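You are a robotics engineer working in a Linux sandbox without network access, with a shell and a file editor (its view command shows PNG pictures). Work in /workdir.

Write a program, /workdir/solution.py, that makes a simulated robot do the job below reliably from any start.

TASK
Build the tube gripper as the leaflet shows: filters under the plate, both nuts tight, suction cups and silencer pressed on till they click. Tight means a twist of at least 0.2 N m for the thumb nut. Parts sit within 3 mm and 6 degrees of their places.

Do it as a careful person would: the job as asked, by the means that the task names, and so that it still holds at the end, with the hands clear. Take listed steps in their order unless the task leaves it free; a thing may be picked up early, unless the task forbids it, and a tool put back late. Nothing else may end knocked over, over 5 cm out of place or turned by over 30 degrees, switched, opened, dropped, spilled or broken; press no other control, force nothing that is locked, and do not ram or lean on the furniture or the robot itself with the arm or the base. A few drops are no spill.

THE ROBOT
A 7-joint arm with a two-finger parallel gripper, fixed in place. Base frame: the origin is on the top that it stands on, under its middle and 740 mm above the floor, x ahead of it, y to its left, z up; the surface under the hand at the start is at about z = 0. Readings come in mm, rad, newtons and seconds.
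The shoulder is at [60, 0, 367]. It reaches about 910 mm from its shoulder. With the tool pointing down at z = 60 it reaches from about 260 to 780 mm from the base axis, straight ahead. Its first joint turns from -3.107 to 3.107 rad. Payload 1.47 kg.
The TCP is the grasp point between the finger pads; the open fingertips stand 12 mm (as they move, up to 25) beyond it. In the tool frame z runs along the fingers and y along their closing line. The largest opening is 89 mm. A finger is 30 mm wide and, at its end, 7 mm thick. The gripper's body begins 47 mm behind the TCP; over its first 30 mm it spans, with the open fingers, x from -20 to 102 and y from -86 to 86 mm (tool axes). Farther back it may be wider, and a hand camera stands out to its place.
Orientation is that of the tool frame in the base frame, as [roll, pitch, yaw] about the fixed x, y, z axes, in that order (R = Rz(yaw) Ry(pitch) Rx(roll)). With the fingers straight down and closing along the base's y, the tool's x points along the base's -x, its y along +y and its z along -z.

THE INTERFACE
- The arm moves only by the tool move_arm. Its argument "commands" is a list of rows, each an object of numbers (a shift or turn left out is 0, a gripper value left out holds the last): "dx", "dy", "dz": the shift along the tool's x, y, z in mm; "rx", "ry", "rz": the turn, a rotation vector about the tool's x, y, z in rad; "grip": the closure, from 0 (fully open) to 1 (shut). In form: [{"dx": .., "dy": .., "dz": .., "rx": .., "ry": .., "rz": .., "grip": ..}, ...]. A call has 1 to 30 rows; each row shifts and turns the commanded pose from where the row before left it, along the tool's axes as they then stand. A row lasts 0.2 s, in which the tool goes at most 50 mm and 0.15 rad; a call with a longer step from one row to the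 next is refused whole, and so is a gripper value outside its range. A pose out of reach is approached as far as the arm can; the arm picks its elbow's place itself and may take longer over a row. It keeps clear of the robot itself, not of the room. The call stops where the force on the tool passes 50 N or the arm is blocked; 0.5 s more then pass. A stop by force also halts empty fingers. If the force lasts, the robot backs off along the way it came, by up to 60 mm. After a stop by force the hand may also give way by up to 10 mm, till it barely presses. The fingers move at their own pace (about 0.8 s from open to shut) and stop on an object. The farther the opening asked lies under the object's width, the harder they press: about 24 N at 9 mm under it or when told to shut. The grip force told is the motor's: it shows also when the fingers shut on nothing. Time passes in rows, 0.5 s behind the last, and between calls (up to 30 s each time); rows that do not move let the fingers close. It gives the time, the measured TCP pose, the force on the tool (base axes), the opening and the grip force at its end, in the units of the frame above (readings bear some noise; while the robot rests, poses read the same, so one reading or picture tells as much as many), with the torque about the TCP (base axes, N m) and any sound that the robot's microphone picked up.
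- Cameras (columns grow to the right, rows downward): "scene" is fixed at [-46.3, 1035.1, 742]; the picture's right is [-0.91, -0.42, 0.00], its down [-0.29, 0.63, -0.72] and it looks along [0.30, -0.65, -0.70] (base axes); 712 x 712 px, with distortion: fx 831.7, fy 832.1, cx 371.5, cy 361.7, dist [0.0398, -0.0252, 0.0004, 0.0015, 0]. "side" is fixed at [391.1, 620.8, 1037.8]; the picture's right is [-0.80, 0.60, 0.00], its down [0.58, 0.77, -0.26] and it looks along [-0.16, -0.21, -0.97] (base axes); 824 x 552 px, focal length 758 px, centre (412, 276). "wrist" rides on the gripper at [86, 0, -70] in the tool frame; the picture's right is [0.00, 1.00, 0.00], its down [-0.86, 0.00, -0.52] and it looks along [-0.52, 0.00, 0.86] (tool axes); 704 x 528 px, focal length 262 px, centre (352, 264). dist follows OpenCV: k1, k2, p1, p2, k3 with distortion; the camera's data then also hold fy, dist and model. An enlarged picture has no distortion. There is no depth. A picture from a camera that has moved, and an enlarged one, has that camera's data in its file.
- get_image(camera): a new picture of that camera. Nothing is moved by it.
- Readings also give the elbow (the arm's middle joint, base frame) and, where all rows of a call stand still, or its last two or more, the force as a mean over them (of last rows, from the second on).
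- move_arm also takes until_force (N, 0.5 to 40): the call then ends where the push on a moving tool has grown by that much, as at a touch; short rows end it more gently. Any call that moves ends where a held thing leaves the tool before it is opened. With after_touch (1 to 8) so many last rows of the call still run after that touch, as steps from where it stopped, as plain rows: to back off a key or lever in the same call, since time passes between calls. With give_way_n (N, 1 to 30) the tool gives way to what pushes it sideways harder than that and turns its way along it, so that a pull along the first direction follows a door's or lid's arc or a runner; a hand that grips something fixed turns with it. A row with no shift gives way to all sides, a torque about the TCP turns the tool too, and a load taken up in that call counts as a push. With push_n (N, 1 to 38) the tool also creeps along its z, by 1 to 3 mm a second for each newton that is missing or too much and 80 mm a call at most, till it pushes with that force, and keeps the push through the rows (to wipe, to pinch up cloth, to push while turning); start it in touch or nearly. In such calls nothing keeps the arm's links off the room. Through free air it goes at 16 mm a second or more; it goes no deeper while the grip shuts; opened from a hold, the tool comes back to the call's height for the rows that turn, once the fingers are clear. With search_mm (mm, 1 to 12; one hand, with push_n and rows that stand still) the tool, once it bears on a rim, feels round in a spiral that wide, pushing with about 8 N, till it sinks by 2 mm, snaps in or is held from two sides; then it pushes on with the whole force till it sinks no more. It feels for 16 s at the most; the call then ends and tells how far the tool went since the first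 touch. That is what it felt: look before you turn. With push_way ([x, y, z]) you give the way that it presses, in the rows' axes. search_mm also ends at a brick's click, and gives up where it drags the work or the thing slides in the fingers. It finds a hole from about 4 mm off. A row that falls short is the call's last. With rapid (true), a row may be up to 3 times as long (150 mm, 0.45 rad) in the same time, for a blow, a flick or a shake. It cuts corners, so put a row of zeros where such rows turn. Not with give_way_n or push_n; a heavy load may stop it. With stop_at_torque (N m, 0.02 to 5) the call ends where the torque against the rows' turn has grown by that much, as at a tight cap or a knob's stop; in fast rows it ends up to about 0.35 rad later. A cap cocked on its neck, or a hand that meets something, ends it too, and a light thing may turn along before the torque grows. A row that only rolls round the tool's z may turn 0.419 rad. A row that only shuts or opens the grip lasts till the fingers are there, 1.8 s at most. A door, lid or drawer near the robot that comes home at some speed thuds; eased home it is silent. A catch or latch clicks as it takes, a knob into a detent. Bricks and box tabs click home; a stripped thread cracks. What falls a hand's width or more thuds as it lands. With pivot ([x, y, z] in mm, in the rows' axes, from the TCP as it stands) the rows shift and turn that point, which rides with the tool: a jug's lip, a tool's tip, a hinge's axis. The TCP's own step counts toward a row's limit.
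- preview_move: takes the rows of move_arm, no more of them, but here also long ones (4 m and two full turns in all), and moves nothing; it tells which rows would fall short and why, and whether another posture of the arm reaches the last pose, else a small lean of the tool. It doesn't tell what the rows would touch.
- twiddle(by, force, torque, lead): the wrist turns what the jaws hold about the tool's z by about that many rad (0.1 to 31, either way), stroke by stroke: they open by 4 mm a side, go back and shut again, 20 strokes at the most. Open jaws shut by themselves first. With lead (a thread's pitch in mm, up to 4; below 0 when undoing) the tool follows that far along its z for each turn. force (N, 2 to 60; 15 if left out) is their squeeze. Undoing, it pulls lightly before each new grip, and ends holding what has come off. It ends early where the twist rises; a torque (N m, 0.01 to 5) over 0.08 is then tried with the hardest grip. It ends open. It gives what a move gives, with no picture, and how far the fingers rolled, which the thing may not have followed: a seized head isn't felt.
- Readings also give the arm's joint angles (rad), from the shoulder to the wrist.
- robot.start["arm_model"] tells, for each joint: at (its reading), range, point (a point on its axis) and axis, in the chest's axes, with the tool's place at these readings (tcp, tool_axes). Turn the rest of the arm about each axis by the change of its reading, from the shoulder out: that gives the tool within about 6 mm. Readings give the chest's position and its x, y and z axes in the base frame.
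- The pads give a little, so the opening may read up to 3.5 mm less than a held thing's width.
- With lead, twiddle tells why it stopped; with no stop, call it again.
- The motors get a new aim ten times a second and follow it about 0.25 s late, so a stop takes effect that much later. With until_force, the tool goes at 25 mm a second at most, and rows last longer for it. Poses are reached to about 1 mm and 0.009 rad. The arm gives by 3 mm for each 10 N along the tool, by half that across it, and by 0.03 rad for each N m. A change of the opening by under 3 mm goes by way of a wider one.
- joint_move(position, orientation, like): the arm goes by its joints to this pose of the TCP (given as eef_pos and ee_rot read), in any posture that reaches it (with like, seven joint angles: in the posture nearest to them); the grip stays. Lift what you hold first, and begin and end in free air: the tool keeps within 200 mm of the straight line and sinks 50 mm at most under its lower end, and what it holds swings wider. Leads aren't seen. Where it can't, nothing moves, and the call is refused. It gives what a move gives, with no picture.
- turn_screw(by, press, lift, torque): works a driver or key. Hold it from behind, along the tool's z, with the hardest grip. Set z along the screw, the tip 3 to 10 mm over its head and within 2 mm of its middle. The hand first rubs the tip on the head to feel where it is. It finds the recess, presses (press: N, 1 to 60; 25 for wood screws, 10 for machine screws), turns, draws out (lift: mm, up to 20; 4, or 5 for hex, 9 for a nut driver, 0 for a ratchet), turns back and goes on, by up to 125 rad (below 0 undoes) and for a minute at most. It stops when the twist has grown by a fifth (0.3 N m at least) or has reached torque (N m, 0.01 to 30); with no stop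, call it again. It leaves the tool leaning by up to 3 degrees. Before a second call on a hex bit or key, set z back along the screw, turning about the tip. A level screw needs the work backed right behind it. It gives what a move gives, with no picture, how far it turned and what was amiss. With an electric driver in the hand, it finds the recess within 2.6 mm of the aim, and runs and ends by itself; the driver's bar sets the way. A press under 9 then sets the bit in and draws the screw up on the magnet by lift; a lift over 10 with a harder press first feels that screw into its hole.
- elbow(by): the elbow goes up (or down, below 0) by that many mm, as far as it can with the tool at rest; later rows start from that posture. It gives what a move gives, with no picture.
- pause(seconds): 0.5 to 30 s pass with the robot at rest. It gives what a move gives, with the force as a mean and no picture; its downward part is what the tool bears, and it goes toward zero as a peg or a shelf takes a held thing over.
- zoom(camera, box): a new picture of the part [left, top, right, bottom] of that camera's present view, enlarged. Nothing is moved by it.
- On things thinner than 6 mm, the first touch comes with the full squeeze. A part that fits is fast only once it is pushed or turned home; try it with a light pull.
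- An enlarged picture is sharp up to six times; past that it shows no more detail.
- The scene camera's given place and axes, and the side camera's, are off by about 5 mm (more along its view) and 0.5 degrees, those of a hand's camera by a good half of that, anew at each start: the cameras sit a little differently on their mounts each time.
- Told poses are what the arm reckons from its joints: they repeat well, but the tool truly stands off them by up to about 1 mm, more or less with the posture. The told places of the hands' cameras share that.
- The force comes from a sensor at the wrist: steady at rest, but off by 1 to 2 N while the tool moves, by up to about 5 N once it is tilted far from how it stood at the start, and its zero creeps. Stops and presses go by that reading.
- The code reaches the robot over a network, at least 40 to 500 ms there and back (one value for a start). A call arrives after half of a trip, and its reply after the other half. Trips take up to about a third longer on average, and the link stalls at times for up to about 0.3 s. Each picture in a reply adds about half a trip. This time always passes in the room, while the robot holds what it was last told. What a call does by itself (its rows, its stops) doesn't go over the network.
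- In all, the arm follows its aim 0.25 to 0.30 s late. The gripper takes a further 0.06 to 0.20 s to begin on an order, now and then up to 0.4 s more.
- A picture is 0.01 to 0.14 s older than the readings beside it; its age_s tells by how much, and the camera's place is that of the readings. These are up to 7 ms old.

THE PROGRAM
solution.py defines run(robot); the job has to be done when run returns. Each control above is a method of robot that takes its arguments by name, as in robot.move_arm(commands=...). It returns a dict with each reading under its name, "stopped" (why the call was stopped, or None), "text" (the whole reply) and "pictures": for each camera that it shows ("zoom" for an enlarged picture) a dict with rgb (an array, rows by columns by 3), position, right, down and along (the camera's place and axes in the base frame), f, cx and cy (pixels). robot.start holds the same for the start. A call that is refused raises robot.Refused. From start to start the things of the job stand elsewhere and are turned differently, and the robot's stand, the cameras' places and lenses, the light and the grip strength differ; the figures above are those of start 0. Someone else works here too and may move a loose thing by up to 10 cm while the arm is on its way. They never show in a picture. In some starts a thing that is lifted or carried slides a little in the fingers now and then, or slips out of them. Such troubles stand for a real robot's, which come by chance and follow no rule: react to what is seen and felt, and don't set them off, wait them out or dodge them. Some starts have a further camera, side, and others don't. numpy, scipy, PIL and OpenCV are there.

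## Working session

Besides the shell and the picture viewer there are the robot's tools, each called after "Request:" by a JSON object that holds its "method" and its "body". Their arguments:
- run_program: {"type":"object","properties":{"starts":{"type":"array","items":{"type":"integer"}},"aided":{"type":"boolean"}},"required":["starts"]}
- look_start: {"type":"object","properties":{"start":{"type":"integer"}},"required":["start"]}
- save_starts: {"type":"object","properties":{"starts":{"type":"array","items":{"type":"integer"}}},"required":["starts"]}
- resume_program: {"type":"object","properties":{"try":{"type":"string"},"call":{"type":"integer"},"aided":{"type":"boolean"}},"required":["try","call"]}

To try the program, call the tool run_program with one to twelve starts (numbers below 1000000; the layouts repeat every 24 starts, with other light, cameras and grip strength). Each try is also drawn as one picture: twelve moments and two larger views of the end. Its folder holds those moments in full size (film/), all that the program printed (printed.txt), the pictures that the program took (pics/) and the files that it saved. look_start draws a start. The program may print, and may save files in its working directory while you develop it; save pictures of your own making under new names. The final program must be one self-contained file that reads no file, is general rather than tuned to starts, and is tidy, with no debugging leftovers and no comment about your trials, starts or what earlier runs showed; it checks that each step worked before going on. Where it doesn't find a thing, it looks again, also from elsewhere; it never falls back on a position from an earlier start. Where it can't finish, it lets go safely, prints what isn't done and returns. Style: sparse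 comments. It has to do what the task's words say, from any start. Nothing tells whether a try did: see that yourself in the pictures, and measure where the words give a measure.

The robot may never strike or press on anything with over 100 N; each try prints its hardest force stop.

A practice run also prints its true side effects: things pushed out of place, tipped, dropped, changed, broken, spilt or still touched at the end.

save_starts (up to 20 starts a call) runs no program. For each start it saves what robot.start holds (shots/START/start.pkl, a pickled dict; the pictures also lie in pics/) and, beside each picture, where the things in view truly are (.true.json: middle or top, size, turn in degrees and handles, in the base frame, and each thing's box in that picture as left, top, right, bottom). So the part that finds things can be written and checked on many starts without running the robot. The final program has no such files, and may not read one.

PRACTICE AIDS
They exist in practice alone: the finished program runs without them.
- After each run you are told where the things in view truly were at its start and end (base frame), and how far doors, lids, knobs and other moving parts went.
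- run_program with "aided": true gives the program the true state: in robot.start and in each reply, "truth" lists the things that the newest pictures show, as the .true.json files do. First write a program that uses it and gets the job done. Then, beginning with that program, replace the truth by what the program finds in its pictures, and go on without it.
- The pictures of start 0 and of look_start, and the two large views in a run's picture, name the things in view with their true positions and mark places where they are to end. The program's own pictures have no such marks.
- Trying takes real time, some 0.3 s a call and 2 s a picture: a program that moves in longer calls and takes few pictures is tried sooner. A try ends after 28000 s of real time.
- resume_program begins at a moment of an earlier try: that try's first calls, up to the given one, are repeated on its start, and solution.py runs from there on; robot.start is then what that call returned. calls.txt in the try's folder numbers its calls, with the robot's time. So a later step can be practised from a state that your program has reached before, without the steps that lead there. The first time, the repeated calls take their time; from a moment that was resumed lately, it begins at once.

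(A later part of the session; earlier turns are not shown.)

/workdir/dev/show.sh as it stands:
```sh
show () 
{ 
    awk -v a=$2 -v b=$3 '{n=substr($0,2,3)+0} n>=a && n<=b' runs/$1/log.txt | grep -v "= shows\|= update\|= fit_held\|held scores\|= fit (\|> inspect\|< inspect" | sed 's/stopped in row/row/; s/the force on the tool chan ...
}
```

```bash
cd /workdir; source dev/show.sh; grep -H "PRINT\|END\|DRIFT\|POSTURE\|REFUSED" runs/026_*/log.txt | cut -c6-170; show 026_start42 0 30; show 026_start43 0 30
```

```text
026_start36/log.txt:[ 11    23]   POSTURE off [ 16.  -0. -17.   0.  -2.  -0.   1.]
026_start36/log.txt:[ 22    38]   REFUSED joint_move it found no way there; nothing moved
026_start36/log.txt:[ 23    40]   REFUSED joint_move it found no way there; nothing moved
026_start36/log.txt:[ 24    42]   REFUSED joint_move it found no way there; nothing moved
026_start36/log.txt:[ 24    42]   REFUSED joint_move it found no way there; nothing moved
026_start36/log.txt:[ 24    42]   REFUSED joint_move it found no way there; nothing moved
026_start36/log.txt:[ 25    44]   REFUSED joint_move it found no way there; nothing moved
026_start36/log.txt:[ 26    45]   REFUSED joint_move it found no way there; nothing moved
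026_start36/log.txt:[ 26    45]   REFUSED joint_move it found no way there; nothing moved
026_start36/log.txt:[ 27    46]   REFUSED joint_move it found no way there; nothing moved
026_start36/log.txt:[150   356]     DRIFT [-93.   8.   0. 279.  -2.  26. 120.] [-23.  11. -64. 279.  23.  27. 102.]
026_start36/log.txt:[151   357]     DRIFT [-93.   8.   0. 279.   1.  26. 117.] [-24.  11. -63. 279.  26.  27.  99.]
026_start36/log.txt:[153   394]     DRIFT [-93.  -9.  -0. 279.   1.  45.  74.] [-32. -11. -64. 279. -15.  45.  86.]
026_start36/log.txt:[155   396]     DRIFT [-93.  -9.  -0. 279.   0.  45.  75.] [-32. -11. -64. 279. -15.  45.  85.]
026_start36/log.txt:[350   828] PRINT The tube gripper is built.
026_start36/log.txt:[350   828] END done 13 real 891 cpu 35 station [ 349.7 -254.7    0. ]/0.0
026_start37/log.txt:[ 11    20]   POSTURE off [ 16.   0. -16.  -0.   0.  -0.  -0.]
026_start37/log.txt:[ 22    40]   POSTURE off [ 15.  -1. -15.   1.  -1.  -1.   1.]
026_start37/log.txt:[104   187]   PRINT Trying again: the cup plate did not come along.
026_start37/log.txt:[161   334]     DRIFT [-101.   16.    0.  265.   -1.   33.  241.] [-14.  25. -78. 263.  49.  37. 204.]
026_start37/log.txt:[162   335]     DRIFT [-102.   17.    0.  265.    1.   32.  238.] [-16.  25. -77. 263.  50.  37. 202.]
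026_start37/log.txt:[163   336]     DRIFT [-102.   17.    0.  265.    1.   32.  238.] [-16.  25. -77. 263.  50.  37. 202.]
026_start37/log.txt:[165   398]     DRIFT [-101.   18.    0.  265.   -1.   32.  242.] [ -5.  30. -85. 262.  60.  39. 197.]
026_start37/log.txt:[167   436]     DRIFT [-101.    2.    0.  264.   -0.   48.  228.] [  28.    8. -126.  264.   17.   48.  215.]
026_start37/log.txt:[169   437]     DRIFT [-101.    2.    0.  264.   -0.   48.  228.] [  28.    8. -126.  264.   17.   49.  215.]
026_start37/log.txt:[239   695]   PRINT Trying again: the suction cup has slipped.
026_start37/log.txt:[260   732]   POSTURE off [-38. -10.  -6.  -9. -43.  -8.  44.]
026_start37/log.txt:[260   732]   PRINT Trying again: the arm was stopped: the held thing left the tool; the commanded pose is now the measured one.
026_start37/log.txt:[298   794]     POSTURE off [ 16.   0. -16.   0.  -2.  -0.   1.]
026_start37/log.txt:[368   904]     POSTURE off [ 16.   0. -16.  -0.   5.  -0.  -4.]
026_start37/log.txt:[481  1088] POSTURE off [ 15.   0. -15.  -0.   2.   0.  -2.]
026_start37/log.txt:[489  1100] PRINT The tube gripper is built.
026_start37/log.txt:[489  1100] END done 13 real 1148 cpu 58 station [ 349.8 -305.7    0. ]/0.0
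026_start38/log.txt:[139   347]     DRIFT [-62.  17.   0. 266.  -1.  31. 151.] [  4.  21. -58. 265.  34.  34. 125.]
026_start38/log.txt:[140   348]     DRIFT [-62.  16.   0. 267.  -1.  31. 150.] [  4.  20. -59. 266.  34.  33. 125.]
026_start38/log.txt:[141   349]     DRIFT [-62.  16.   0. 266.   2.  32. 148.] [  2.  20. -58. 265.  35.  34. 123.]
026_start38/log.txt:[147   490]     DRIFT [ -62.   16.    0.  267.    2.   31. -235.] [  87.   92. -135.  255.  132.   93.  305.]
026_start38/log.txt:[148   491]     DRIFT [ -61.   16.    0.  266.   -2.   31. -230.] [  89.   96. -136.  254.  134.   96.  306.]
026_start38/log.txt:[149   492]     DRIFT [ -62.   16.    0.  267.    1.   31. -234.] [  88.   95. -136.  254.  135.   96.  305.]
026_start38/log.txt:[151   514]     DRIFT [-62.   0.   0. 266.  -0.  47.  96.] [  97.   43. -149.  261.   77.   64.   40.]
026_start38/log.txt:[153   516]     DRIFT [-62. -11.  -0. 265.  -1.  60.  97.] [ 118.   48. -174.  260.   72.   77.   43.]
026_start38/log.txt:[212   771]     POSTURE off [-17.   0.  17.  -0.  -1.  -0.   1.]
026_start38/log.txt:[358   988] PRINT The tube gripper is built.
026_start38/log.txt:[358   988] END done 13 real 1089 cpu 41 station [ 449.5 -204.9    0. ]/0.0
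026_start39/log.txt:[330   820]     REFUSED joint_move it found no way there; nothing moved
026_start39/log.txt:[372   880] PRINT The tube gripper is built.
026_start39/log.txt:[372   880] END done 13 real 948 cpu 47 station [463.1 -32.5   0. ]/0.0
026_start40/log.txt:[ 11    23]   POSTURE off [-20.   0.  20.   0.   2.  -0.  -2.]
026_start40/log.txt:[125   211]     POSTURE off [ 23.  -0. -22.   0.   2.  -1.  -1.]
026_start40/log.txt:[287   740]     POSTURE off [-15.   0.  16.  -0.   1.   0.  -1.]
026_start40/log.txt:[299   756]     POSTURE off [-39.   0.  38.   0.  -3.  -0.   2.]
026_start40/log.txt:[376   866] PRINT The tube gripper is built.
026_start40/log.txt:[376   866] END done 13 real 969 cpu 35 station [305.4 299.4   0. ]/0.0
026_start41/log.txt:[156   429]     POSTURE off [-17.  -0.  16.   0.  -2.  -0.   1.]
026_start41/log.txt:[226   683]   PRINT Trying again: the arm was stopped: stopped in row 1: the held thing left the tool; the commanded pose is now the measured one
026_start41/log.txt:[318   832]     POSTURE off [-23.  -0.  24.  -0.   1.  -0.  -1.]
026_start41/log.txt:[344   878]     REFUSED joint_move it found no way there; nothing moved
026_start41/log.txt:[345   880]     REFUSED joint_move it found no way there; nothing moved
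026_start41/log.txt:[345   880]     REFUSED joint_move it found no way there; nothing moved
026_start41/log.txt:[346   882]     REFUSED joint_move it found no way there; nothing moved
026_start41/log.txt:[347   884]     REFUSED joint_move it found no way there; nothing moved
026_start41/log.txt:[348   886]     REFUSED joint_move it found no way there; nothing moved
026_start41/log.txt:[348   886]     REFUSED joint_move it found no way there; nothing moved
026_start41/log.txt:[348   886]     REFUSED joint_move it found no way there; nothing moved
026_start41/log.txt:[349   888]     REFUSED joint_move it found no way there; nothing moved
026_start41/log.txt:[350   889]     REFUSED joint_move it found no way there; nothing moved
026_start41/log.txt:[350   889]     REFUSED joint_move it found no way there; nothing moved
026_start41/log.txt:[351   891]     REFUSED joint_move it found no way there; nothing moved
026_start41/log.txt:[353   895]     DRIFT [-151. -101.   -0.  249.    0.  167.   67.] [ -74. -113.  -36.  247.  -33.  178.  121.]
026_start41/log.txt:[355   898]     DRIFT [-151.  -39.   -0.  140.    0.  214.   67.] [-61. -48. -45. 138. -25. 219. 102.]
026_start41/log.txt:[362   909]   PRINT Trying again: the suction cup cannot be gripped where it is.
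026_start41/log.txt:[407  1004]     REFUSED joint_move it found no way there; nothing moved
026_start41/log.txt:[449  1073] PRINT The tube gripper is built.
026_start41/log.txt:[449  1073] END done 13 real 1152 cpu 55 station [304.5 250.6   0. ]/0.0
026_start42/log.txt:[  9    17]   POSTURE off [-20.   0.  20.  -0.  -1.   0.   1.]
026_start42/log.txt:[ 26    45] PRINT Stopped: no free way for the arm.
026_start42/log.txt:[ 27    48] PRINT Not done: filter, filter, filter, cup plate, thumb nut, thumb nut, suction cup, suction cup, suction cup, suction cup, suction 
026_start42/log.txt:[ 27    48] END done 0 real 58 cpu 5 station [304. 299.   0.]/0.0
026_start43/log.txt:[  9    18]   POSTURE off [-19.   0.  20.  -0.  -2.   0.   2.]
026_start43/log.txt:[ 26    48] PRINT Stopped: no free way for the arm.
026_start43/log.txt:[ 27    50] PRINT Not done: filter, filter, filter, cup plate, thumb nut, thumb nut, suction cup, suction cup, suction cup, suction cup, suction 
026_start43/log.txt:[ 27    50] END done 0 real 63 cpu 6 station [304. 304.   0.]/0.0
026_start44/log.txt:[184   545]     DRIFT [ 102.   42.    0.  224.   -1.   48. -287.] [162.  51. -57. 222.  52.  56. 304.]
026_start44/log.txt:[278   718]     POSTURE off [-19.   0.  19.  -0.   1.   0.  -0.]
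026_start44/log.txt:[331   788]     POSTURE off [ 19.  -0. -20.   0.  -3.   0.   2.]
026_start44/log.txt:[336   797]     POSTURE off [ 21.   0. -20.   0.   2.  -0.  -2.]
026_start44/log.txt:[366   841] PRINT The tube gripper is built.
026_start44/log.txt:[366   841] END done 13 real 926 cpu 39 station [305.2 300.8   0. ]/0.0
026_start45/log.txt:[ 21    41]   POSTURE off [ 22.  -0. -23.   0.   1.  -0.  -1.]
026_start45/log.txt:[ 41    84]     POSTURE off [ 15.  -0. -16.   0.  -1.   0.   1.]
026_start45/log.txt:[ 59   110]   PRINT Trying again: the filter has moved.
026_start45/log.txt:[156   324]     DRIFT [-128.    6.    0.  280.   -2.   27.  162.] [-66.   8. -59. 280.  14.  28. 151.]
026_start45/log.txt:[157   325]     DRIFT [-128.    7.    0.  280.    3.   28.  158.] [-67.   8. -57. 279.  18.  28. 147.]
026_start45/log.txt:[158   326]     DRIFT [-128.    7.    0.  279.   -1.   29.  161.] [-66.   8. -58. 279.  16.  29. 149.]
026_start45/log.txt:[160   389]     DRIFT [-128.    8.    0.  280.   -0.   26.  161.] [-33.  13. -87. 279.  37.  28. 135.]
026_start45/log.txt:[161   390]     DRIFT [-128.    8.    0.  280.   -1.   26.  162.] [-33.  13. -87. 279.  37.  28. 135.]
026_start45/log.txt:[162   391]     DRIFT [-128.    8.    0.  279.    1.   28.  160.] [-34.  14. -86. 277.  39.  30. 133.]
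026_start45/log.txt:[164   451]     DRIFT [-128.    8.    0.  279.   -1.   27. -227.] [  39.  121. -145.  266.  150.  120.  305.]
026_start45/log.txt:[166   515]     DRIFT [-128.  -11.   -0.  279.   -2.   46.  168.] [  52.   60. -166.  272.   96.   74.   99.]
026_start45/log.txt:[168   518]     DRIFT [-128.  -68.   -0.  293.   -0.   88.  167.] [  99.  101. -223.  287.   81.  118.  102.]
026_start45/log.txt:[201   622]     DRIFT [-81.  30.   0. 243.   0.  42. 209.] [ -8.  39. -67. 240.  54.  48. 169.]
026_start45/log.txt:[202   623]     DRIFT [-81.  30.   0. 243.   0.  41. 209.] [ -8.  39. -67. 241.  54.  48. 170.]
026_start45/log.txt:[203   624]     DRIFT [-81.  30.   0. 243.   0.  42. 209.] [ -8.  39. -67. 240.  54.  48. 170.]
026_start45/log.txt:[205   686]     DRIFT [-81.  30.   0. 244.  -0.  39. 209.] [ -4.  41. -70. 241.  60.  48. 166.]
026_start45/log.txt:[206   687]     DRIFT [-81.  31.   0. 242.   1.  41. 208.] [ -5.  42. -70. 240.  59.  50. 166.]
026_start45/log.txt:[207   688]     DRIFT [-81.  31.   0. 243.  -1.  41. 210.] [ -4.  42. -71. 240.  59.  49. 166.]
026_start45/log.txt:[209   760]     DRIFT [-81.  18.   0. 243.  -2.  54. 169.] [  3.  26. -81. 242.  34.  57. 143.]
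026_start45/log.txt:[211   761]     DRIFT [-81.  18.   0. 243.  -2.  54. 169.] [  3.  26. -81. 242.  34.  57. 142.]
026_start45/log.txt:[345   961]     POSTURE off [ 32.  -0. -32.   0.  -1.  -1.   1.]
026_start45/log.txt:[374  1002] PRINT The tube gripper is built.
026_start45/log.txt:[374  1002] END done 13 real 1068 cpu 37 station [ 250.1 -304.3    0. ]/0.0
026_start46/log.txt:[  9    20]   POSTURE off [-15.   0.  15.  -0.  -3.   0.   2.]
026_start46/log.txt:[ 11    23]   POSTURE off [-19.  -0.  20.   0.   1.  -1.  -0.]
026_start46/log.txt:[355  1002] PRINT The tube gripper is built.
026_start46/log.txt:[355  1002] END done 13 real 1029 cpu 38 station [464.4 -32.5   0. ]/0.0
026_start47/log.txt:[293   816]     POSTURE off [-28.  -0.  28.   0.   0.   0.  -0.]
026_start47/log.txt:[352   911] PRINT The tube gripper is built.
026_start47/log.txt:[352   911] END done 13 real 942 cpu 38 station [255.  299.9   0. ]/0.0
[ 0 0] > get_bearings ()
[ 9 17] POSTURE off [-20. 0. 20. -0. -1. 0. 1.]
[ 14 25] = calibrate ((pic8, pic10, pic12, pic14), [304. 299. 0.]/0.0) -> ([304.2 299.7 0. ]/0.0, [ 2.1 -0.3 -4. 0. 0. 0. ], 0.73) 
[ 26 45] move_arm {'until_force': 6} p [283.3, 46.8, 273.1] F [-0.1, 0.4, 0.1] w 88.7 
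[ 26 45] ! get_bearings Blocked('no free way for the arm')
[ 26 45] PRINT Stopped: no free way for the arm.
[ 27 48] move_arm {'until_force': 10} p [283.5, 46.9, 312.8] F [0.1, 0.1, -0.1] w 88.7 
[ 27 48] PRINT Not done: filter, filter, filter, cup plate, thumb nut, thumb nut, suction cup, suction cup, suction cup, suction cup, suction cup, suction cup, silencer
[ 27 48] END done 0 real 58 cpu 5 station [304. 299. 0.]/0.0
[ 0 0] > get_bearings ()
[ 9 18] POSTURE off [-19. 0. 20. -0. -2. 0. 2.]
[ 14 26] = calibrate ((pic8, pic10, pic12, pic14), [304. 304. 0.]/0.0) -> ([304. 301.1 0. ]/0.0, [ 2.1 0.5 2.3 -0. -0. 0. ], 0.66) 
[ 26 48] move_arm {'until_force': 6} p [281.5, 51.6, 273.7] F [0.1, 0.1, -0.1] w 88.9 
[ 26 48] ! get_bearings Blocked('no free way for the arm')
[ 26 48] PRINT Stopped: no free way for the arm.
[ 27 50] move_arm {'until_force': 10} p [281.2, 51.9, 313.3] F [0.2, 0.1, -0.4] w 88.9 
[ 27 50] PRINT Not done: filter, filter, filter, cup plate, thumb nut, thumb nut, suction cup, suction cup, suction cup, suction cup, suction cup, suction cup, silencer
[ 27 50] END done 0 real 63 cpu 6 station [304. 304. 0.]/0.0
```

```bash
cd /workdir && ls runs/026_start36; cat runs/026_start36/printed.txt; source dev/show.sh; show 026_start36 325 360 260
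```

```text
calls.txt
film
film.png
log.pkl
log.txt
pics
printed.txt
solution.py
The tube gripper is built. retries 0
[326 792] TRUTH loose silencer truth-est [ 0.5 -0.2 -0.4] tilt 0 est 0.0
[326 792] loose <silencer [ 470.5 -357.8 21.4]/0.0 q1.00>
[326 792] = grasp (<silencer [ 470.5 -357.8 21.4]/0.0 q1.00>, array(24, 4, 4)) -> ([ 468.8 -359.4 44.8]/170.0, 30, 0.48) 
[326 792] > pick (<silencer [ 470.5 -357.8 21.4]/0.0 q1.00>, [ 468.8 -359.4 44.8]/170.0, 30)
[327 794] move_arm {} p [519.1, -326.0, 116.9] F [0.2, 0.7, 0.3] w 29.6 
[333 804] move_arm {'until_force': 4} p [469.0, -359.1, 44.3] F [0.1, 0.7, 0.4] w 29.6 
[334 805] move_arm {} p [468.8, -359.2, 44.2] F [0.1, 0.7, 0.5] w 16.1 
[335 808] move_arm {'until_force': 12} p [463.0, -365.4, 89.6] F [0.3, 0.7, 0.2] w 16.1 
[335 808] > insert (<seat silencer (-60, 56, 55)>)
[339 812] TRUTH held silencer truth-est [ 0.8 -0.5 0.2] tilt 0 est 0.4
[341 817] move_arm {'until_force': 15} p [290.5, -200.7, 78.3] F [0.2, 0.7, 1.0] w 16.1 snap row 10: touch
[342 818] move_arm {} p [291.2, -201.3, 78.3] F [0.4, 0.4, 0.5] w 29.6 
[344 819] > verify (<seat silencer (-60, 56, 55)>, (pic344))
[344 819] < verify -> True 
[345 821] move_arm {} p [291.0, -201.0, 122.8] F [0.5, 0.4, 0.2] w 88.9 
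[349 825] > verify (<seat cup plate (0, 0, 61)>, (pic347, pic349))
[349 825] < verify -> True 
[349 825] > verify (<seat thumb nut (-100, 0, 75.5)>, (pic347, pic349))
[349 825] < verify -> True 
[349 825] > verify (<seat thumb nut (100, 0, 75.5)>, (pic347, pic349))
[349 825] < verify -> True 
[349 825] > verify (<seat suction cup (-50, -17, 86)>, (pic347, pic349))
[349 825] < verify -> True 
[349 825] > verify (<seat suction cup (0, -17, 86)>, (pic347, pic349))
[349 825] < verify -> True 
[349 825] > verify (<seat suction cup (50, -17, 86)>, (pic347, pic349))
[349 825] < verify -> True 
[349 825] > verify (<seat suction cup (-50, 17, 86)>, (pic347, pic349))
[349 825] < verify -> True 
[349 825] > verify (<seat suction cup (0, 17, 86)>, (pic347, pic349))
[349 825] < verify -> True 
[349 825] > verify (<seat suction cup (50, 17, 86)>, (pic347, pic349))
[349 825] < verify -> True 
[349 825] > verify (<seat silencer (-60, 56, 55)>, (pic347, pic349))
[349 825] < verify -> True 
[350 828] move_arm {'until_force': 10} p [281.0, -264.3, 226.2] F [0.1, 0.6, 0.4] w 88.9 
[350 828] PRINT The tube gripper is built.
[350 828] END done 13 real 891 cpu 35 station [ 349.7 -254.7 0. ]/0.0
```

View /workdir/runs/026_start36/film.png

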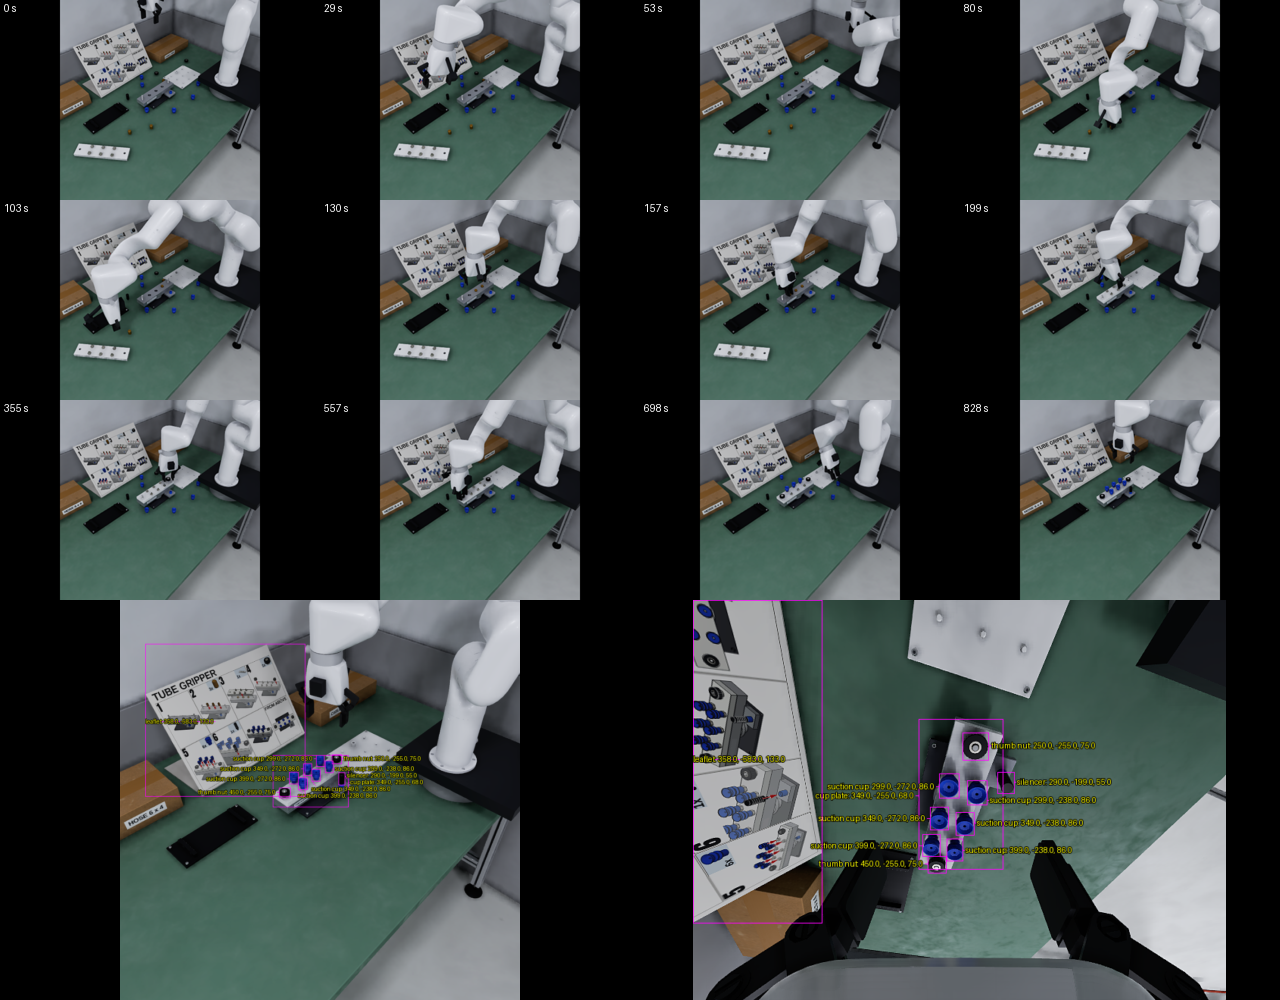

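```bash
cd /workdir && source dev/show.sh; show 026_start38 134 186 330; echo; show 026_start45 152 170 330
```

```text
[134 219] > tighten (<seat thumb nut (-100, 0, 75.5)>)
[136 224] move_arm {'until_force': 6} p [349.4, -205.4, 104.6] F [-0.1, 0.4, -0.2] w 41.2 
[137 285] twiddle {'by': 15.707963267948966, 'lead': 1.25, 'torque': 0.35} p [349.5, -205.5, 100.9] F [-0.2, 0.5, -0.1] w 41.2 15.708
[138 346] twiddle {'by': 15.707963267948966, 'lead': 1.25, 'torque': 0.35} p [349.7, -204.4, 98.7] F [-0.4, 0.7, -0.3] w 41.2 15.708
[139 347] DRIFT [-62. 17. 0. 266. -1. 31. 151.] [ 4. 21. -58. 265. 34. 34. 125.]
[140 348] DRIFT [-62. 16. 0. 267. -1. 31. 150.] [ 4. 20. -59. 266. 34. 33. 125.]
[141 349] DRIFT [-62. 16. 0. 266. 2. 32. 148.] [ 2. 20. -58. 265. 35. 34. 123.]
[142 422] twiddle {'by': 15.707963267948966, 'lead': 1.25, 'torque': 0.35} p [350.1, -204.7, 98.3] F [-0.6, 0.6, -0.3] w 41.2 11.135
[146 489] twiddle {'by': 15.707963267948966, 'lead': 1.25, 'torque': 0.35} p [351.4, -205.5, 99.3] F [-0.6, 0.6, -0.1] w 41.5 13.631
[147 490] DRIFT [ -62. 16. 0. 267. 2. 31. -235.] [ 87. 92. -135. 255. 132. 93. 305.]
[148 491] DRIFT [ -61. 16. 0. 266. -2. 31. -230.] [ 89. 96. -136. 254. 134. 96. 306.]
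[149 492] DRIFT [ -62. 16. 0. 267. 1. 31. -234.] [ 88. 95. -136. 254. 135. 96. 305.]
[150 513] twiddle {'by': 15.707963267948966, 'lead': 1.25, 'torque': 0.35} p [349.8, -205.5, 98.9] F [-0.4, 0.7, -0.1] w 41.5 the twist at the wrist rose to the torque asked for 0.017
[151 514] DRIFT [-62. 0. 0. 266. -0. 47. 96.] [ 97. 43. -149. 261. 77. 64. 40.]
[151 514] < tighten -> True 
[152 514] > verify (<seat thumb nut (-100, 0, 75.5)>, (pic152))
[152 514] < verify -> True 
[152 514] > fill (<seat thumb nut (100, 0, 75.5)>)
[153 516] DRIFT [-62. -11. -0. 265. -1. 60. 97.] [ 118. 48. -174. 260. 72. 77. 43.]
[158 524] TRUTH loose thumb nut truth-est [0.5 0.3 0. ] tilt 0 est 0.0
[158 524] loose <suction cup [ 303.3 -357.6 13.4]/2.6 q0.99> <suction cup [292.4 -59. 12.5]/3.8 q0.98> <suction cup [ 517.4 -302.5 14.3]/11.2 q0.94> <suction cup [ 45.4 -176.3 14.9]/9.1 q0.92> <suction cup [ 214.9 -223.5 19. ]/2.7 q0.90> <suction cup [ 356.4 -126.8 13.1]/7.4 q0.83> <silencer [ 323.1 -266.8 21.8]/3.0 q0.69> <thum
[158 524] = grasp (<thumb nut [ 386.5 -375.3 8. ]/0.0 q1.00>, array(24, 4, 4)) -> ([ 386.5 -375.3 28.8]/180.0, 41.60, 0.21) 
[158 524] > pick (<thumb nut [ 386.5 -375.3 8. ]/0.0 q1.00>, [ 386.5 -375.3 28.8]/180.0, 41.60)
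[165 538] move_arm {'until_force': 4} p [387.3, -374.9, 29.6] F [-0.5, 0.7, -0.1] w 41.5 
[166 540] move_arm {} p [386.9, -375.1, 29.3] F [-0.6, 0.5, 0.0] w 27.6 
[167 542] move_arm {'until_force': 12} p [386.9, -375.3, 73.3] F [-0.2, 0.7, -0.3] w 27.6 
[167 542] > insert (<seat thumb nut (100, 0, 75.5)>)
[170 544] TRUTH held thumb nut truth-est [0.3 1.6 0.1] tilt 0 est 0.3
[174 550] move_arm {'until_force': 4} p [551.1, -204.9, 112.7] F [-1.2, 0.7, 0.3] w 27.6 row 5: touch
[175 553] move_arm {'push_n': 10, 'search_mm': 3, 'push_way': [0.0019999986666669337, -0.0005926523697927388, 0.9999978243818844]} p [549.8, -204.8, 104.9] F [0.3, 0.1, 0.3] w 27.6 row 10: it sank and bears again, or is held from two sides; the commanded pose is now the measured one the tool's z of: [5.236, -2.269]|the tool went
[176 554] move_arm {} p [549.8, -204.8, 104.8] F [-0.6, 0.7, -0.2] w 41.5 
[177 555] > tighten (<seat thumb nut (100, 0, 75.5)>)
[179 561] move_arm {'until_force': 6} p [549.7, -204.6, 104.2] F [-0.5, 0.4, -0.1] w 41.5 
[180 622] twiddle {'by': 15.707963267948966, 'lead': 1.25, 'torque': 0.35} p [549.9, -204.9, 101.1] F [-0.4, 0.5, -0.2] w 41.5 15.708
[184 686] twiddle {'by': 15.707963267948966, 'lead': 1.25, 'torque': 0.35} p [549.9, -205.1, 98.1] F [-0.9, 0.6, 0.0] w 41.5 15.708

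[155 323] twiddle {'by': 15.707963267948966, 'lead': 1.25, 'torque': 0.35} p [150.0, -304.8, 101.3] F [0.5, -0.3, -0.3] w 41.5 15.708
[156 324] DRIFT [-128. 6. 0. 280. -2. 27. 162.] [-66. 8. -59. 280. 14. 28. 151.]
[157 325] DRIFT [-128. 7. 0. 280. 3. 28. 158.] [-67. 8. -57. 279. 18. 28. 147.]
[158 326] DRIFT [-128. 7. 0. 279. -1. 29. 161.] [-66. 8. -58. 279. 16. 29. 149.]
[159 388] twiddle {'by': 15.707963267948966, 'lead': 1.25, 'torque': 0.35} p [149.9, -305.5, 97.9] F [0.7, 0.1, -0.7] w 41.5 15.708
[160 389] DRIFT [-128. 8. 0. 280. -0. 26. 161.] [-33. 13. -87. 279. 37. 28. 135.]
[161 390] DRIFT [-128. 8. 0. 280. -1. 26. 162.] [-33. 13. -87. 279. 37. 28. 135.]
[162 391] DRIFT [-128. 8. 0. 279. 1. 28. 160.] [-34. 14. -86. 277. 39. 30. 133.]
[163 450] twiddle {'by': 15.707963267948966, 'lead': 1.25, 'torque': 0.35} p [152.7, -301.9, 98.7] F [0.4, -0.2, -0.7] w 40.8 11.345
[164 451] DRIFT [-128. 8. 0. 279. -1. 27. -227.] [ 39. 121. -145. 266. 150. 120. 305.]
[165 514] twiddle {'by': 15.707963267948966, 'lead': 1.25, 'torque': 0.35} p [149.5, -305.3, 99.1] F [0.7, -0.4, -0.6] w 41.5 the twist at the wrist rose to the torque asked for 10.14
[166 515] DRIFT [-128. -11. -0. 279. -2. 46. 168.] [ 52. 60. -166. 272. 96. 74. 99.]
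[166 515] < tighten -> True 
[167 515] > verify (<seat thumb nut (-100, 0, 75.5)>, (pic167))
[167 515] < verify -> True 
[167 515] > fill (<seat thumb nut (100, 0, 75.5)>)
[168 518] DRIFT [-128. -68. -0. 293. -0. 88. 167.] [ 99. 101. -223. 287. 81. 118. 102.]
```

```bash
cd /workdir && source dev/show.sh; show 026_start41 220 240 230; echo ...;  show 026_start41 338 412 230; echo; show 026_start37 95 112; show 026_start37 232 272
```

```text
[221 675] move_arm {'until_force': 4} p [214.5, -46.8, 32.3] F [0.2, -0.3, 0.4] w 36.0 
[222 676] move_arm {} p [214.4, -46.8, 32.3] F [0.2, -0.3, 0.6] w 21.6 
[223 679] move_arm {'until_force': 12} p [233.8, -58.1, 71.0] F [0.1, 0.1, 0.1] w 21.6 
[223 679] > insert (<seat suction cup (0, -17, 86)>)
[225 682] joint_move {} p [328.7, 255.3, 164.2] F [0.2, -0.4, -0.4] w 0.0 thud 
[226 683] move_arm {} p [327.3, 254.7, 163.1] F [-0.9, -0.8, -2.1] w 0.0 row 1: the held thing left the tool; the commanded pose is now the measured one 
[226 683] ! insert Trouble('the arm was stopped: row 1: the held thing left the tool; the commanded pose is now the measured one')
[226 683] PRINT Trying again: the arm was stopped: row 1: the held thing left the tool; the commanded pose is now the measured one.
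[226 683] > recover ()
[227 685] move_arm {} p [328.9, 255.4, 164.4] F [-0.5, 0.1, -0.3] w 36.0 
[228 687] move_arm {'until_force': 15} p [348.1, 267.1, 203.4] F [-0.4, -0.1, -0.2] w 36.0 
[228 687] > look_round ([348.1 267.1 203.4])
[229 689] move_arm {} p [347.9, 267.0, 203.0] F [-0.3, -0.2, -0.3] w 88.5 
[235 699] loose <suction cup [359.2 362.3 13.5]/6.0 q0.89> <suction cup [492.1 323.2 13. ]/4.3 q0.88> <suction cup [389.2 -70.3 18.2]/10.7 q0.85> <suction cup [ 346.1 -155.4 12.7]/3.9 q0.84> <silencer [310.1 -47.9 26.4]/1.4 q0.74>
[239 704] TRUTH loose suction cup truth-est [ 0.3 -0.2 -0.1] tilt 0 est 0.0
[239 704] loose <suction cup [492.1 323.2 13. ]/4.3 q0.88> <suction cup [389.2 -70.3 18.2]/10.7 q0.85> <suction cup [ 346.1 -155.4 12.7]/3.9 q0.84> <silencer [310.1 -47.9 26.4]/1.4 q0.74> <suction cup [359.7 361.2 13.1]/0.0 q1.00>
[239 704] = grasp (<suction cup [359.7 361.2 13.1]/0.0 q1.00>, array(24, 4, 4)) -> ([359.7 361.2 34.2]/180.0, 36, 0.42) 
[239 704] > pick (<suction cup [359.7 361.2 13.1]/0.0 q1.00>, [359.7 361.2 34.2]/180.0, 36)
[240 707] move_arm {} p [418.6, 363.1, 108.9] F [-0.1, 0.0, -0.6] w 36.0 
...
[344 878] REFUSED joint_move it found no way there; nothing moved
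[345 880] REFUSED joint_move it found no way there; nothing moved
[345 880] REFUSED joint_move it found no way there; nothing moved
[346 882] REFUSED joint_move it found no way there; nothing moved
[347 884] REFUSED joint_move it found no way there; nothing moved
[348 886] REFUSED joint_move it found no way there; nothing moved
[348 886] REFUSED joint_move it found no way there; nothing moved
[348 886] REFUSED joint_move it found no way there; nothing moved
[349 888] REFUSED joint_move it found no way there; nothing moved
[350 889] REFUSED joint_move it found no way there; nothing moved
[350 889] REFUSED joint_move it found no way there; nothing moved
[351 891] REFUSED joint_move it found no way there; nothing moved
[353 895] DRIFT [-151. -101. -0. 249. 0. 167. 67.] [ -74. -113. -36. 247. -33. 178. 121.]
[355 898] DRIFT [-151. -39. -0. 140. 0. 214. 67.] [-61. -48. -45. 138. -25. 219. 102.]
[358 902] loose <silencer [310.1 -47.9 26.4]/1.4 q0.74> <suction cup [332.1 112.2 10.2]/54.3 q0.84>
[362 909] TRUTH loose suction cup truth-est [ 0.7 -0.1 -0.8] tilt 90 est 89.5
[362 909] loose <silencer [310.1 -47.9 26.4]/1.4 q0.74> <suction cup [337.3 109.1 11.8]/89.5 q1.00>
[362 909] = grasp (<suction cup [337.3 109.1 11.8]/89.5 q1.00>, array(24, 4, 4)) -> (None, None, inf) 
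[362 909] = grasp (<suction cup [337.3 109.1 11.8]/89.5 q1.00>, array(48, 4, 4)) -> (None, None, inf) 
[362 909] = grasp (<suction cup [337.3 109.1 11.8]/89.5 q1.00>, array(48, 4, 4)) -> (None, None, inf) 
[362 909] = grasp (<suction cup [337.3 109.1 11.8]/89.5 q1.00>, array(96, 4, 4)) -> (None, None, inf) 
[362 909] = grasp (<suction cup [337.3 109.1 11.8]/89.5 q1.00>, array(36, 4, 4)) -> (None, None, inf) cpu 1.9
[362 909] = grasp (<suction cup [337.3 109.1 11.8]/89.5 q1.00>, array(36, 4, 4)) -> (None, None, inf) cpu 2.0
[362 909] PRINT Trying again: the suction cup cannot be gripped where it is.
[362 909] > recover ()
[363 916] move_arm {} p [386.8, 134.4, 105.7] F [0.2, -0.1, 0.0] w 88.8 
[364 918] move_arm {'until_force': 15} p [386.4, 134.5, 150.9] F [0.1, 0.0, -0.1] w 88.8 
[364 918] > look_round ([386.4 134.5 150.9])
[370 929] loose <silencer [310.1 -47.9 26.4]/1.4 q0.74> <suction cup [337.3 109.1 11.8]/89.5 q1.00>
[374 936] TRUTH loose suction cup truth-est [ 0.9 -0.3 -0.3] tilt 90 est 88.4
[374 936] loose <silencer [310.1 -47.9 26.4]/1.4 q0.74> <suction cup [337.1 109.3 11.3]/88.4 q1.00>
[374 936] = grasp (<suction cup [337.1 109.3 11.3]/88.4 q1.00>, array(24, 4, 4)) -> (None, None, inf) 
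[374 936] = grasp (<suction cup [337.1 109.3 11.3]/88.4 q1.00>, array(48, 4, 4)) -> (None, None, inf) 
[374 936] = grasp (<suction cup [337.1 109.3 11.3]/88.4 q1.00>, array(48, 4, 4)) -> (None, None, inf) 
[374 936] = grasp (<suction cup [337.1 109.3 11.3]/88.4 q1.00>, array(96, 4, 4)) -> (None, None, inf) 
[374 936] = grasp (<suction cup [337.1 109.3 11.3]/88.4 q1.00>, array(36, 4, 4)) -> (None, None, inf) cpu 1.6
[374 936] = grasp (<suction cup [337.1 109.3 11.3]/88.4 q1.00>, array(36, 4, 4)) -> (None, None, inf) cpu 1.7
[374 936] = grasp (<suction cup [337.1 109.3 11.3]/88.4 q1.00>, array(24, 4, 4)) -> (None, None, inf) 
[374 936] = grasp (<suction cup [337.1 109.3 11.3]/88.4 q1.00>, array(48, 4, 4)) -> (None, None, inf) 
[374 936] = grasp (<suction cup [337.1 109.3 11.3]/88.4 q1.00>, array(48, 4, 4)) -> (None, None, inf) 
[374 936] = grasp (<suction cup [337.1 109.3 11.3]/88.4 q1.00>, array(96, 4, 4)) -> (None, None, inf) 
[374 936] = grasp (<suction cup [337.1 109.3 11.3]/88.4 q1.00>, array(36, 4, 4)) -> ([347. 113.1 30.5]/161.1, 36, 5.27) cpu 2.8
[374 936] = grasp (<suction cup [337.1 109.3 11.3]/88.4 q1.00>, array(36, 4, 4)) -> ([345.7 108.1 28.7]/168.4, 36, 5.01) cpu 2.6
[374 936] > pick (<suction cup [337.1 109.3 11.3]/88.4 q1.00>, [347. 113.1 30.5]/161.1, 36)
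[375 947] move_arm {} p [324.3, 51.5, 107.5] F [-0.1, 0.2, 0.2] w 36.3 
[382 958] move_arm {'until_force': 4} p [346.9, 113.6, 32.0] F [-0.4, -0.4, 0.8] w 36.3 row 9: touch
[383 960] move_arm {} p [346.9, 113.6, 31.9] F [0.1, 0.3, 0.0] w 21.6 
[384 962] move_arm {'until_force': 12} p [358.3, 123.4, 72.1] F [-0.4, 0.2, -0.1] w 21.6 
[387 966] TRUTH held suction cup truth-est [ 0.9 0.5 -0.2] tilt 68 est 66.2
[387 966] > put_down ([189. 512.8 31.7]/145.8, 36)
[391 974] move_arm {'until_force': 4} p [189.6, 513.5, 29.4] F [0.0, -0.3, 1.2] w 21.6 row 12: touch
[392 975] move_arm {} p [189.4, 513.5, 29.3] F [-0.3, 0.1, 0.3] w 35.7 
[394 978] move_arm {} p [189.2, 512.5, 73.9] F [-0.3, -0.2, 0.3] w 88.8 
[398 983] TRUTH loose suction cup truth-est [ 0.3 0.1 -0.1] tilt 90 est 90.3
[398 983] loose <silencer [310.1 -47.9 26.4]/1.4 q0.74> <suction cup [168.7 509.9 11.1]/90.3 q1.00>
[398 983] = grasp (<suction cup [168.7 509.9 11.1]/90.3 q1.00>, array(24, 4, 4)) -> ([154.5 507. 31.1]/139.7, 36, 8.39) cpu 1.6
[398 983] = grasp (<suction cup [168.7 509.9 11.1]/90.3 q1.00>, array(48, 4, 4)) -> ([151.8 506.5 31.5]/139.7, 36, 8.54) 
[398 983] = grasp (<suction cup [168.7 509.9 11.1]/90.3 q1.00>, array(48, 4, 4)) -> ([154.5 507. 31.1]/139.7, 36, 7.56) 
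[398 983] = grasp (<suction cup [168.7 509.9 11.1]/90.3 q1.00>, array(96, 4, 4)) -> ([159.4 508. 30.5]/149.7, 36, 5.92) 
[398 983] > pick (<suction cup [168.7 509.9 11.1]/90.3 q1.00>, [154.5 507. 31.1]/139.7, 36)
[399 988] move_arm {} p [120.8, 538.0, 109.4] F [-0.3, 0.2, 0.0] w 35.7 
[405 1000] move_arm {'until_force': 4} p [154.6, 507.4, 30.9] F [0.2, -0.2, -0.4] w 35.7 
[406 1001] move_arm {} p [154.4, 507.4, 30.9] F [0.3, 0.0, -0.3] w 21.6 
[407 1004] move_arm {'until_force': 12} p [125.5, 502.0, 65.5] F [0.1, 0.2, -0.3] w 21.6 
[407 1004] > insert (<seat suction cup (50, 17, 86)>)
[407 1004] REFUSED joint_move it found no way there; nothing moved
[411 1011] TRUTH held suction cup truth-est [0.7 0.3 0.4] tilt 1 est 0.4

[ 97 172] TRUTH loose cup plate truth-est [ 0.6 0.9 -0.2] tilt 0 est 0.1
[ 97 172] loose <suction cup [ 342.1 -142.4 12.8]/7.6 q0.99> <suction cup [ 248.5 -399.3 14.5]/15.8 q0.88> <suction cup [ -16.1 -144. 13.3]/16.1 q0.82> <suction cup [ 214.1 -326.8 10.6]/17.7 q0.76> <s
[ 97 172] = grasp (<cup plate [ 601.4 -366.9 13.2]/0.1 q1.00>, array(2, 4, 4)) -> ([ 606.9 -377.5 29.8]/179.9, 63, 2.02) 
[ 97 172] > pick (<cup plate [ 601.4 -366.9 13.2]/0.1 q1.00>, [ 606.9 -377.5 29.8]/179.9, 63)
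[ 98 175] move_arm {} p [560.4, -285.7, 169.6] F [0.0, -0.2, -0.2] w 62.7 
[102 182] move_arm {'until_force': 4} p [606.9, -377.3, 30.3] F [-0.1, -0.2, -0.2] w 62.7 
[103 184] move_arm {} p [607.0, -377.2, 30.4] F [-0.7, 0.4, 0.1] w 56.0 
[104 187] move_arm {'until_force': 12} p [606.9, -377.1, 74.5] F [-0.2, -0.4, -0.1] w 0.0 row 9: the held thing left the tool; the commanded pose is now the measured one 
[104 187] ! pick Trouble('the cup plate did not come along')
[104 187] PRINT Trying again: the cup plate did not come along.
[104 187] > recover ()
[105 189] move_arm {} p [606.9, -377.1, 74.4] F [-0.2, -0.2, -0.2] w 36.1 
[106 191] move_arm {'until_force': 15} p [606.7, -377.4, 119.9] F [0.1, -0.1, -0.3] w 36.1 
[106 191] > look_round ([ 606.7 -377.4 119.9])
[107 193] move_arm {} p [606.7, -377.4, 119.7] F [0.1, -0.2, -0.3] w 88.8 
[235 688] move_arm {'until_force': 4} p [247.0, -402.3, 32.9] F [-0.1, -0.4, -0.1] w 35.6 
[236 689] move_arm {} p [247.0, -402.4, 32.9] F [0.0, -0.3, -0.2] w 22.1 
[237 692] move_arm {'until_force': 12} p [240.4, -407.3, 78.5] F [-0.2, -0.3, -0.3] w 22.1 
[237 692] > insert (<seat suction cup (0, -17, 86)>)
[239 695] ! insert Trouble('the suction cup has slipped')
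[239 695] PRINT Trying again: the suction cup has slipped.
[239 695] > recover ()
[240 696] move_arm {} p [351.0, -325.3, 130.9] F [-0.1, -0.2, -0.3] w 36.1 
[241 699] move_arm {'until_force': 15} p [355.1, -331.8, 175.8] F [0.0, -0.1, -0.3] w 36.1 
[241 699] > look_round ([ 355.1 -331.8 175.8])
[242 701] move_arm {} p [355.0, -332.1, 175.6] F [-0.1, -0.3, -0.2] w 88.5 
[248 709] loose <suction cup [ -16.1 -144. 13.3]/16.1 q0.82> <suction cup [ 214.1 -326.8 10.6]/17.7 q0.76> <suction cup [ 45.5 -328.5 17.8]/8.3 q0.66> <suction cup [ 104.2 -320. 16.8]/2.4 q0.64> <suct
[252 715] TRUTH loose suction cup truth-est [0.6 1.1 0. ] tilt 90 est 90.6
[252 715] loose <suction cup [ -16.1 -144. 13.3]/16.1 q0.82> <suction cup [ 214.1 -326.8 10.6]/17.7 q0.76> <suction cup [ 45.5 -328.5 17.8]/8.3 q0.66> <suction cup [ 104.2 -320. 16.8]/2.4 q0.64> <sile
[252 715] = grasp (<suction cup [ 380.4 -419.1 11. ]/90.6 q1.00>, array(24, 4, 4)) -> (None, None, inf) 
[252 715] = grasp (<suction cup [ 380.4 -419.1 11. ]/90.6 q1.00>, array(48, 4, 4)) -> (None, None, inf) 
[252 715] = grasp (<suction cup [ 380.4 -419.1 11. ]/90.6 q1.00>, array(48, 4, 4)) -> (None, None, inf) 
[252 715] = grasp (<suction cup [ 380.4 -419.1 11. ]/90.6 q1.00>, array(96, 4, 4)) -> (None, None, inf) 
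[252 715] = grasp (<suction cup [ 380.4 -419.1 11. ]/90.6 q1.00>, array(36, 4, 4)) -> ([ 384.7 -411. 27.9]/179.4, 36, 2.46) 
[252 715] = grasp (<suction cup [ 380.4 -419.1 11. ]/90.6 q1.00>, array(36, 4, 4)) -> ([ 384.7 -411. 27.9]/179.4, 36, 2.37) 
[252 715] > pick (<suction cup [ 380.4 -419.1 11. ]/90.6 q1.00>, [ 384.7 -411. 27.9]/179.4, 36)
[253 721] move_arm {} p [327.8, -446.5, 107.1] F [0.1, 0.1, -0.1] w 36.1 
[256 725] move_arm {'until_force': 4} p [385.3, -411.6, 28.0] F [-0.1, 0.0, -0.1] w 36.1 
[257 727] move_arm {} p [384.9, -411.3, 27.5] F [-0.4, 0.1, -0.2] w 22.1 
[258 729] move_arm {'until_force': 12} p [384.9, -411.0, 73.0] F [-0.1, -0.1, -0.2] w 22.1 
[259 731] move_arm {} p [428.5, -465.3, 153.0] F [0.1, -0.3, 0.0] w 0.0 thud 
[260 732] joint_move {} p [428.5, -465.2, 153.1] F [0.1, -0.1, 0.0] w 0.0 the held thing left the tool; the commanded pose is now the measured one 
[260 732] POSTURE off [-38. -10. -6. -9. -43. -8. 44.]
[260 732] PRINT Trying again: the arm was stopped: the held thing left the tool; the commanded pose is now the measured one.
[260 732] > recover ()
[261 733] move_arm {} p [428.4, -465.1, 152.8] F [-0.2, 0.1, -0.1] w 36.1 
[262 736] move_arm {'until_force': 15} p [428.5, -464.6, 198.2] F [0.0, -0.3, -0.1] w 36.1 
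[262 736] > look_round ([ 428.5 -464.6 198.2])
[263 737] move_arm {} p [428.5, -464.6, 198.1] F [0.0, -0.2, -0.2] w 88.5 
[269 748] loose <suction cup [ -16.1 -144. 13.3]/16.1 q0.82> <suction cup [ 214.1 -326.8 10.6]/17.7 q0.76> <suction cup [ 45.5 -328.5 17.8]/8.3 q0.66> <suction cup [ 104.2 -320. 16.8]/2.4 q0.64> <sile
```

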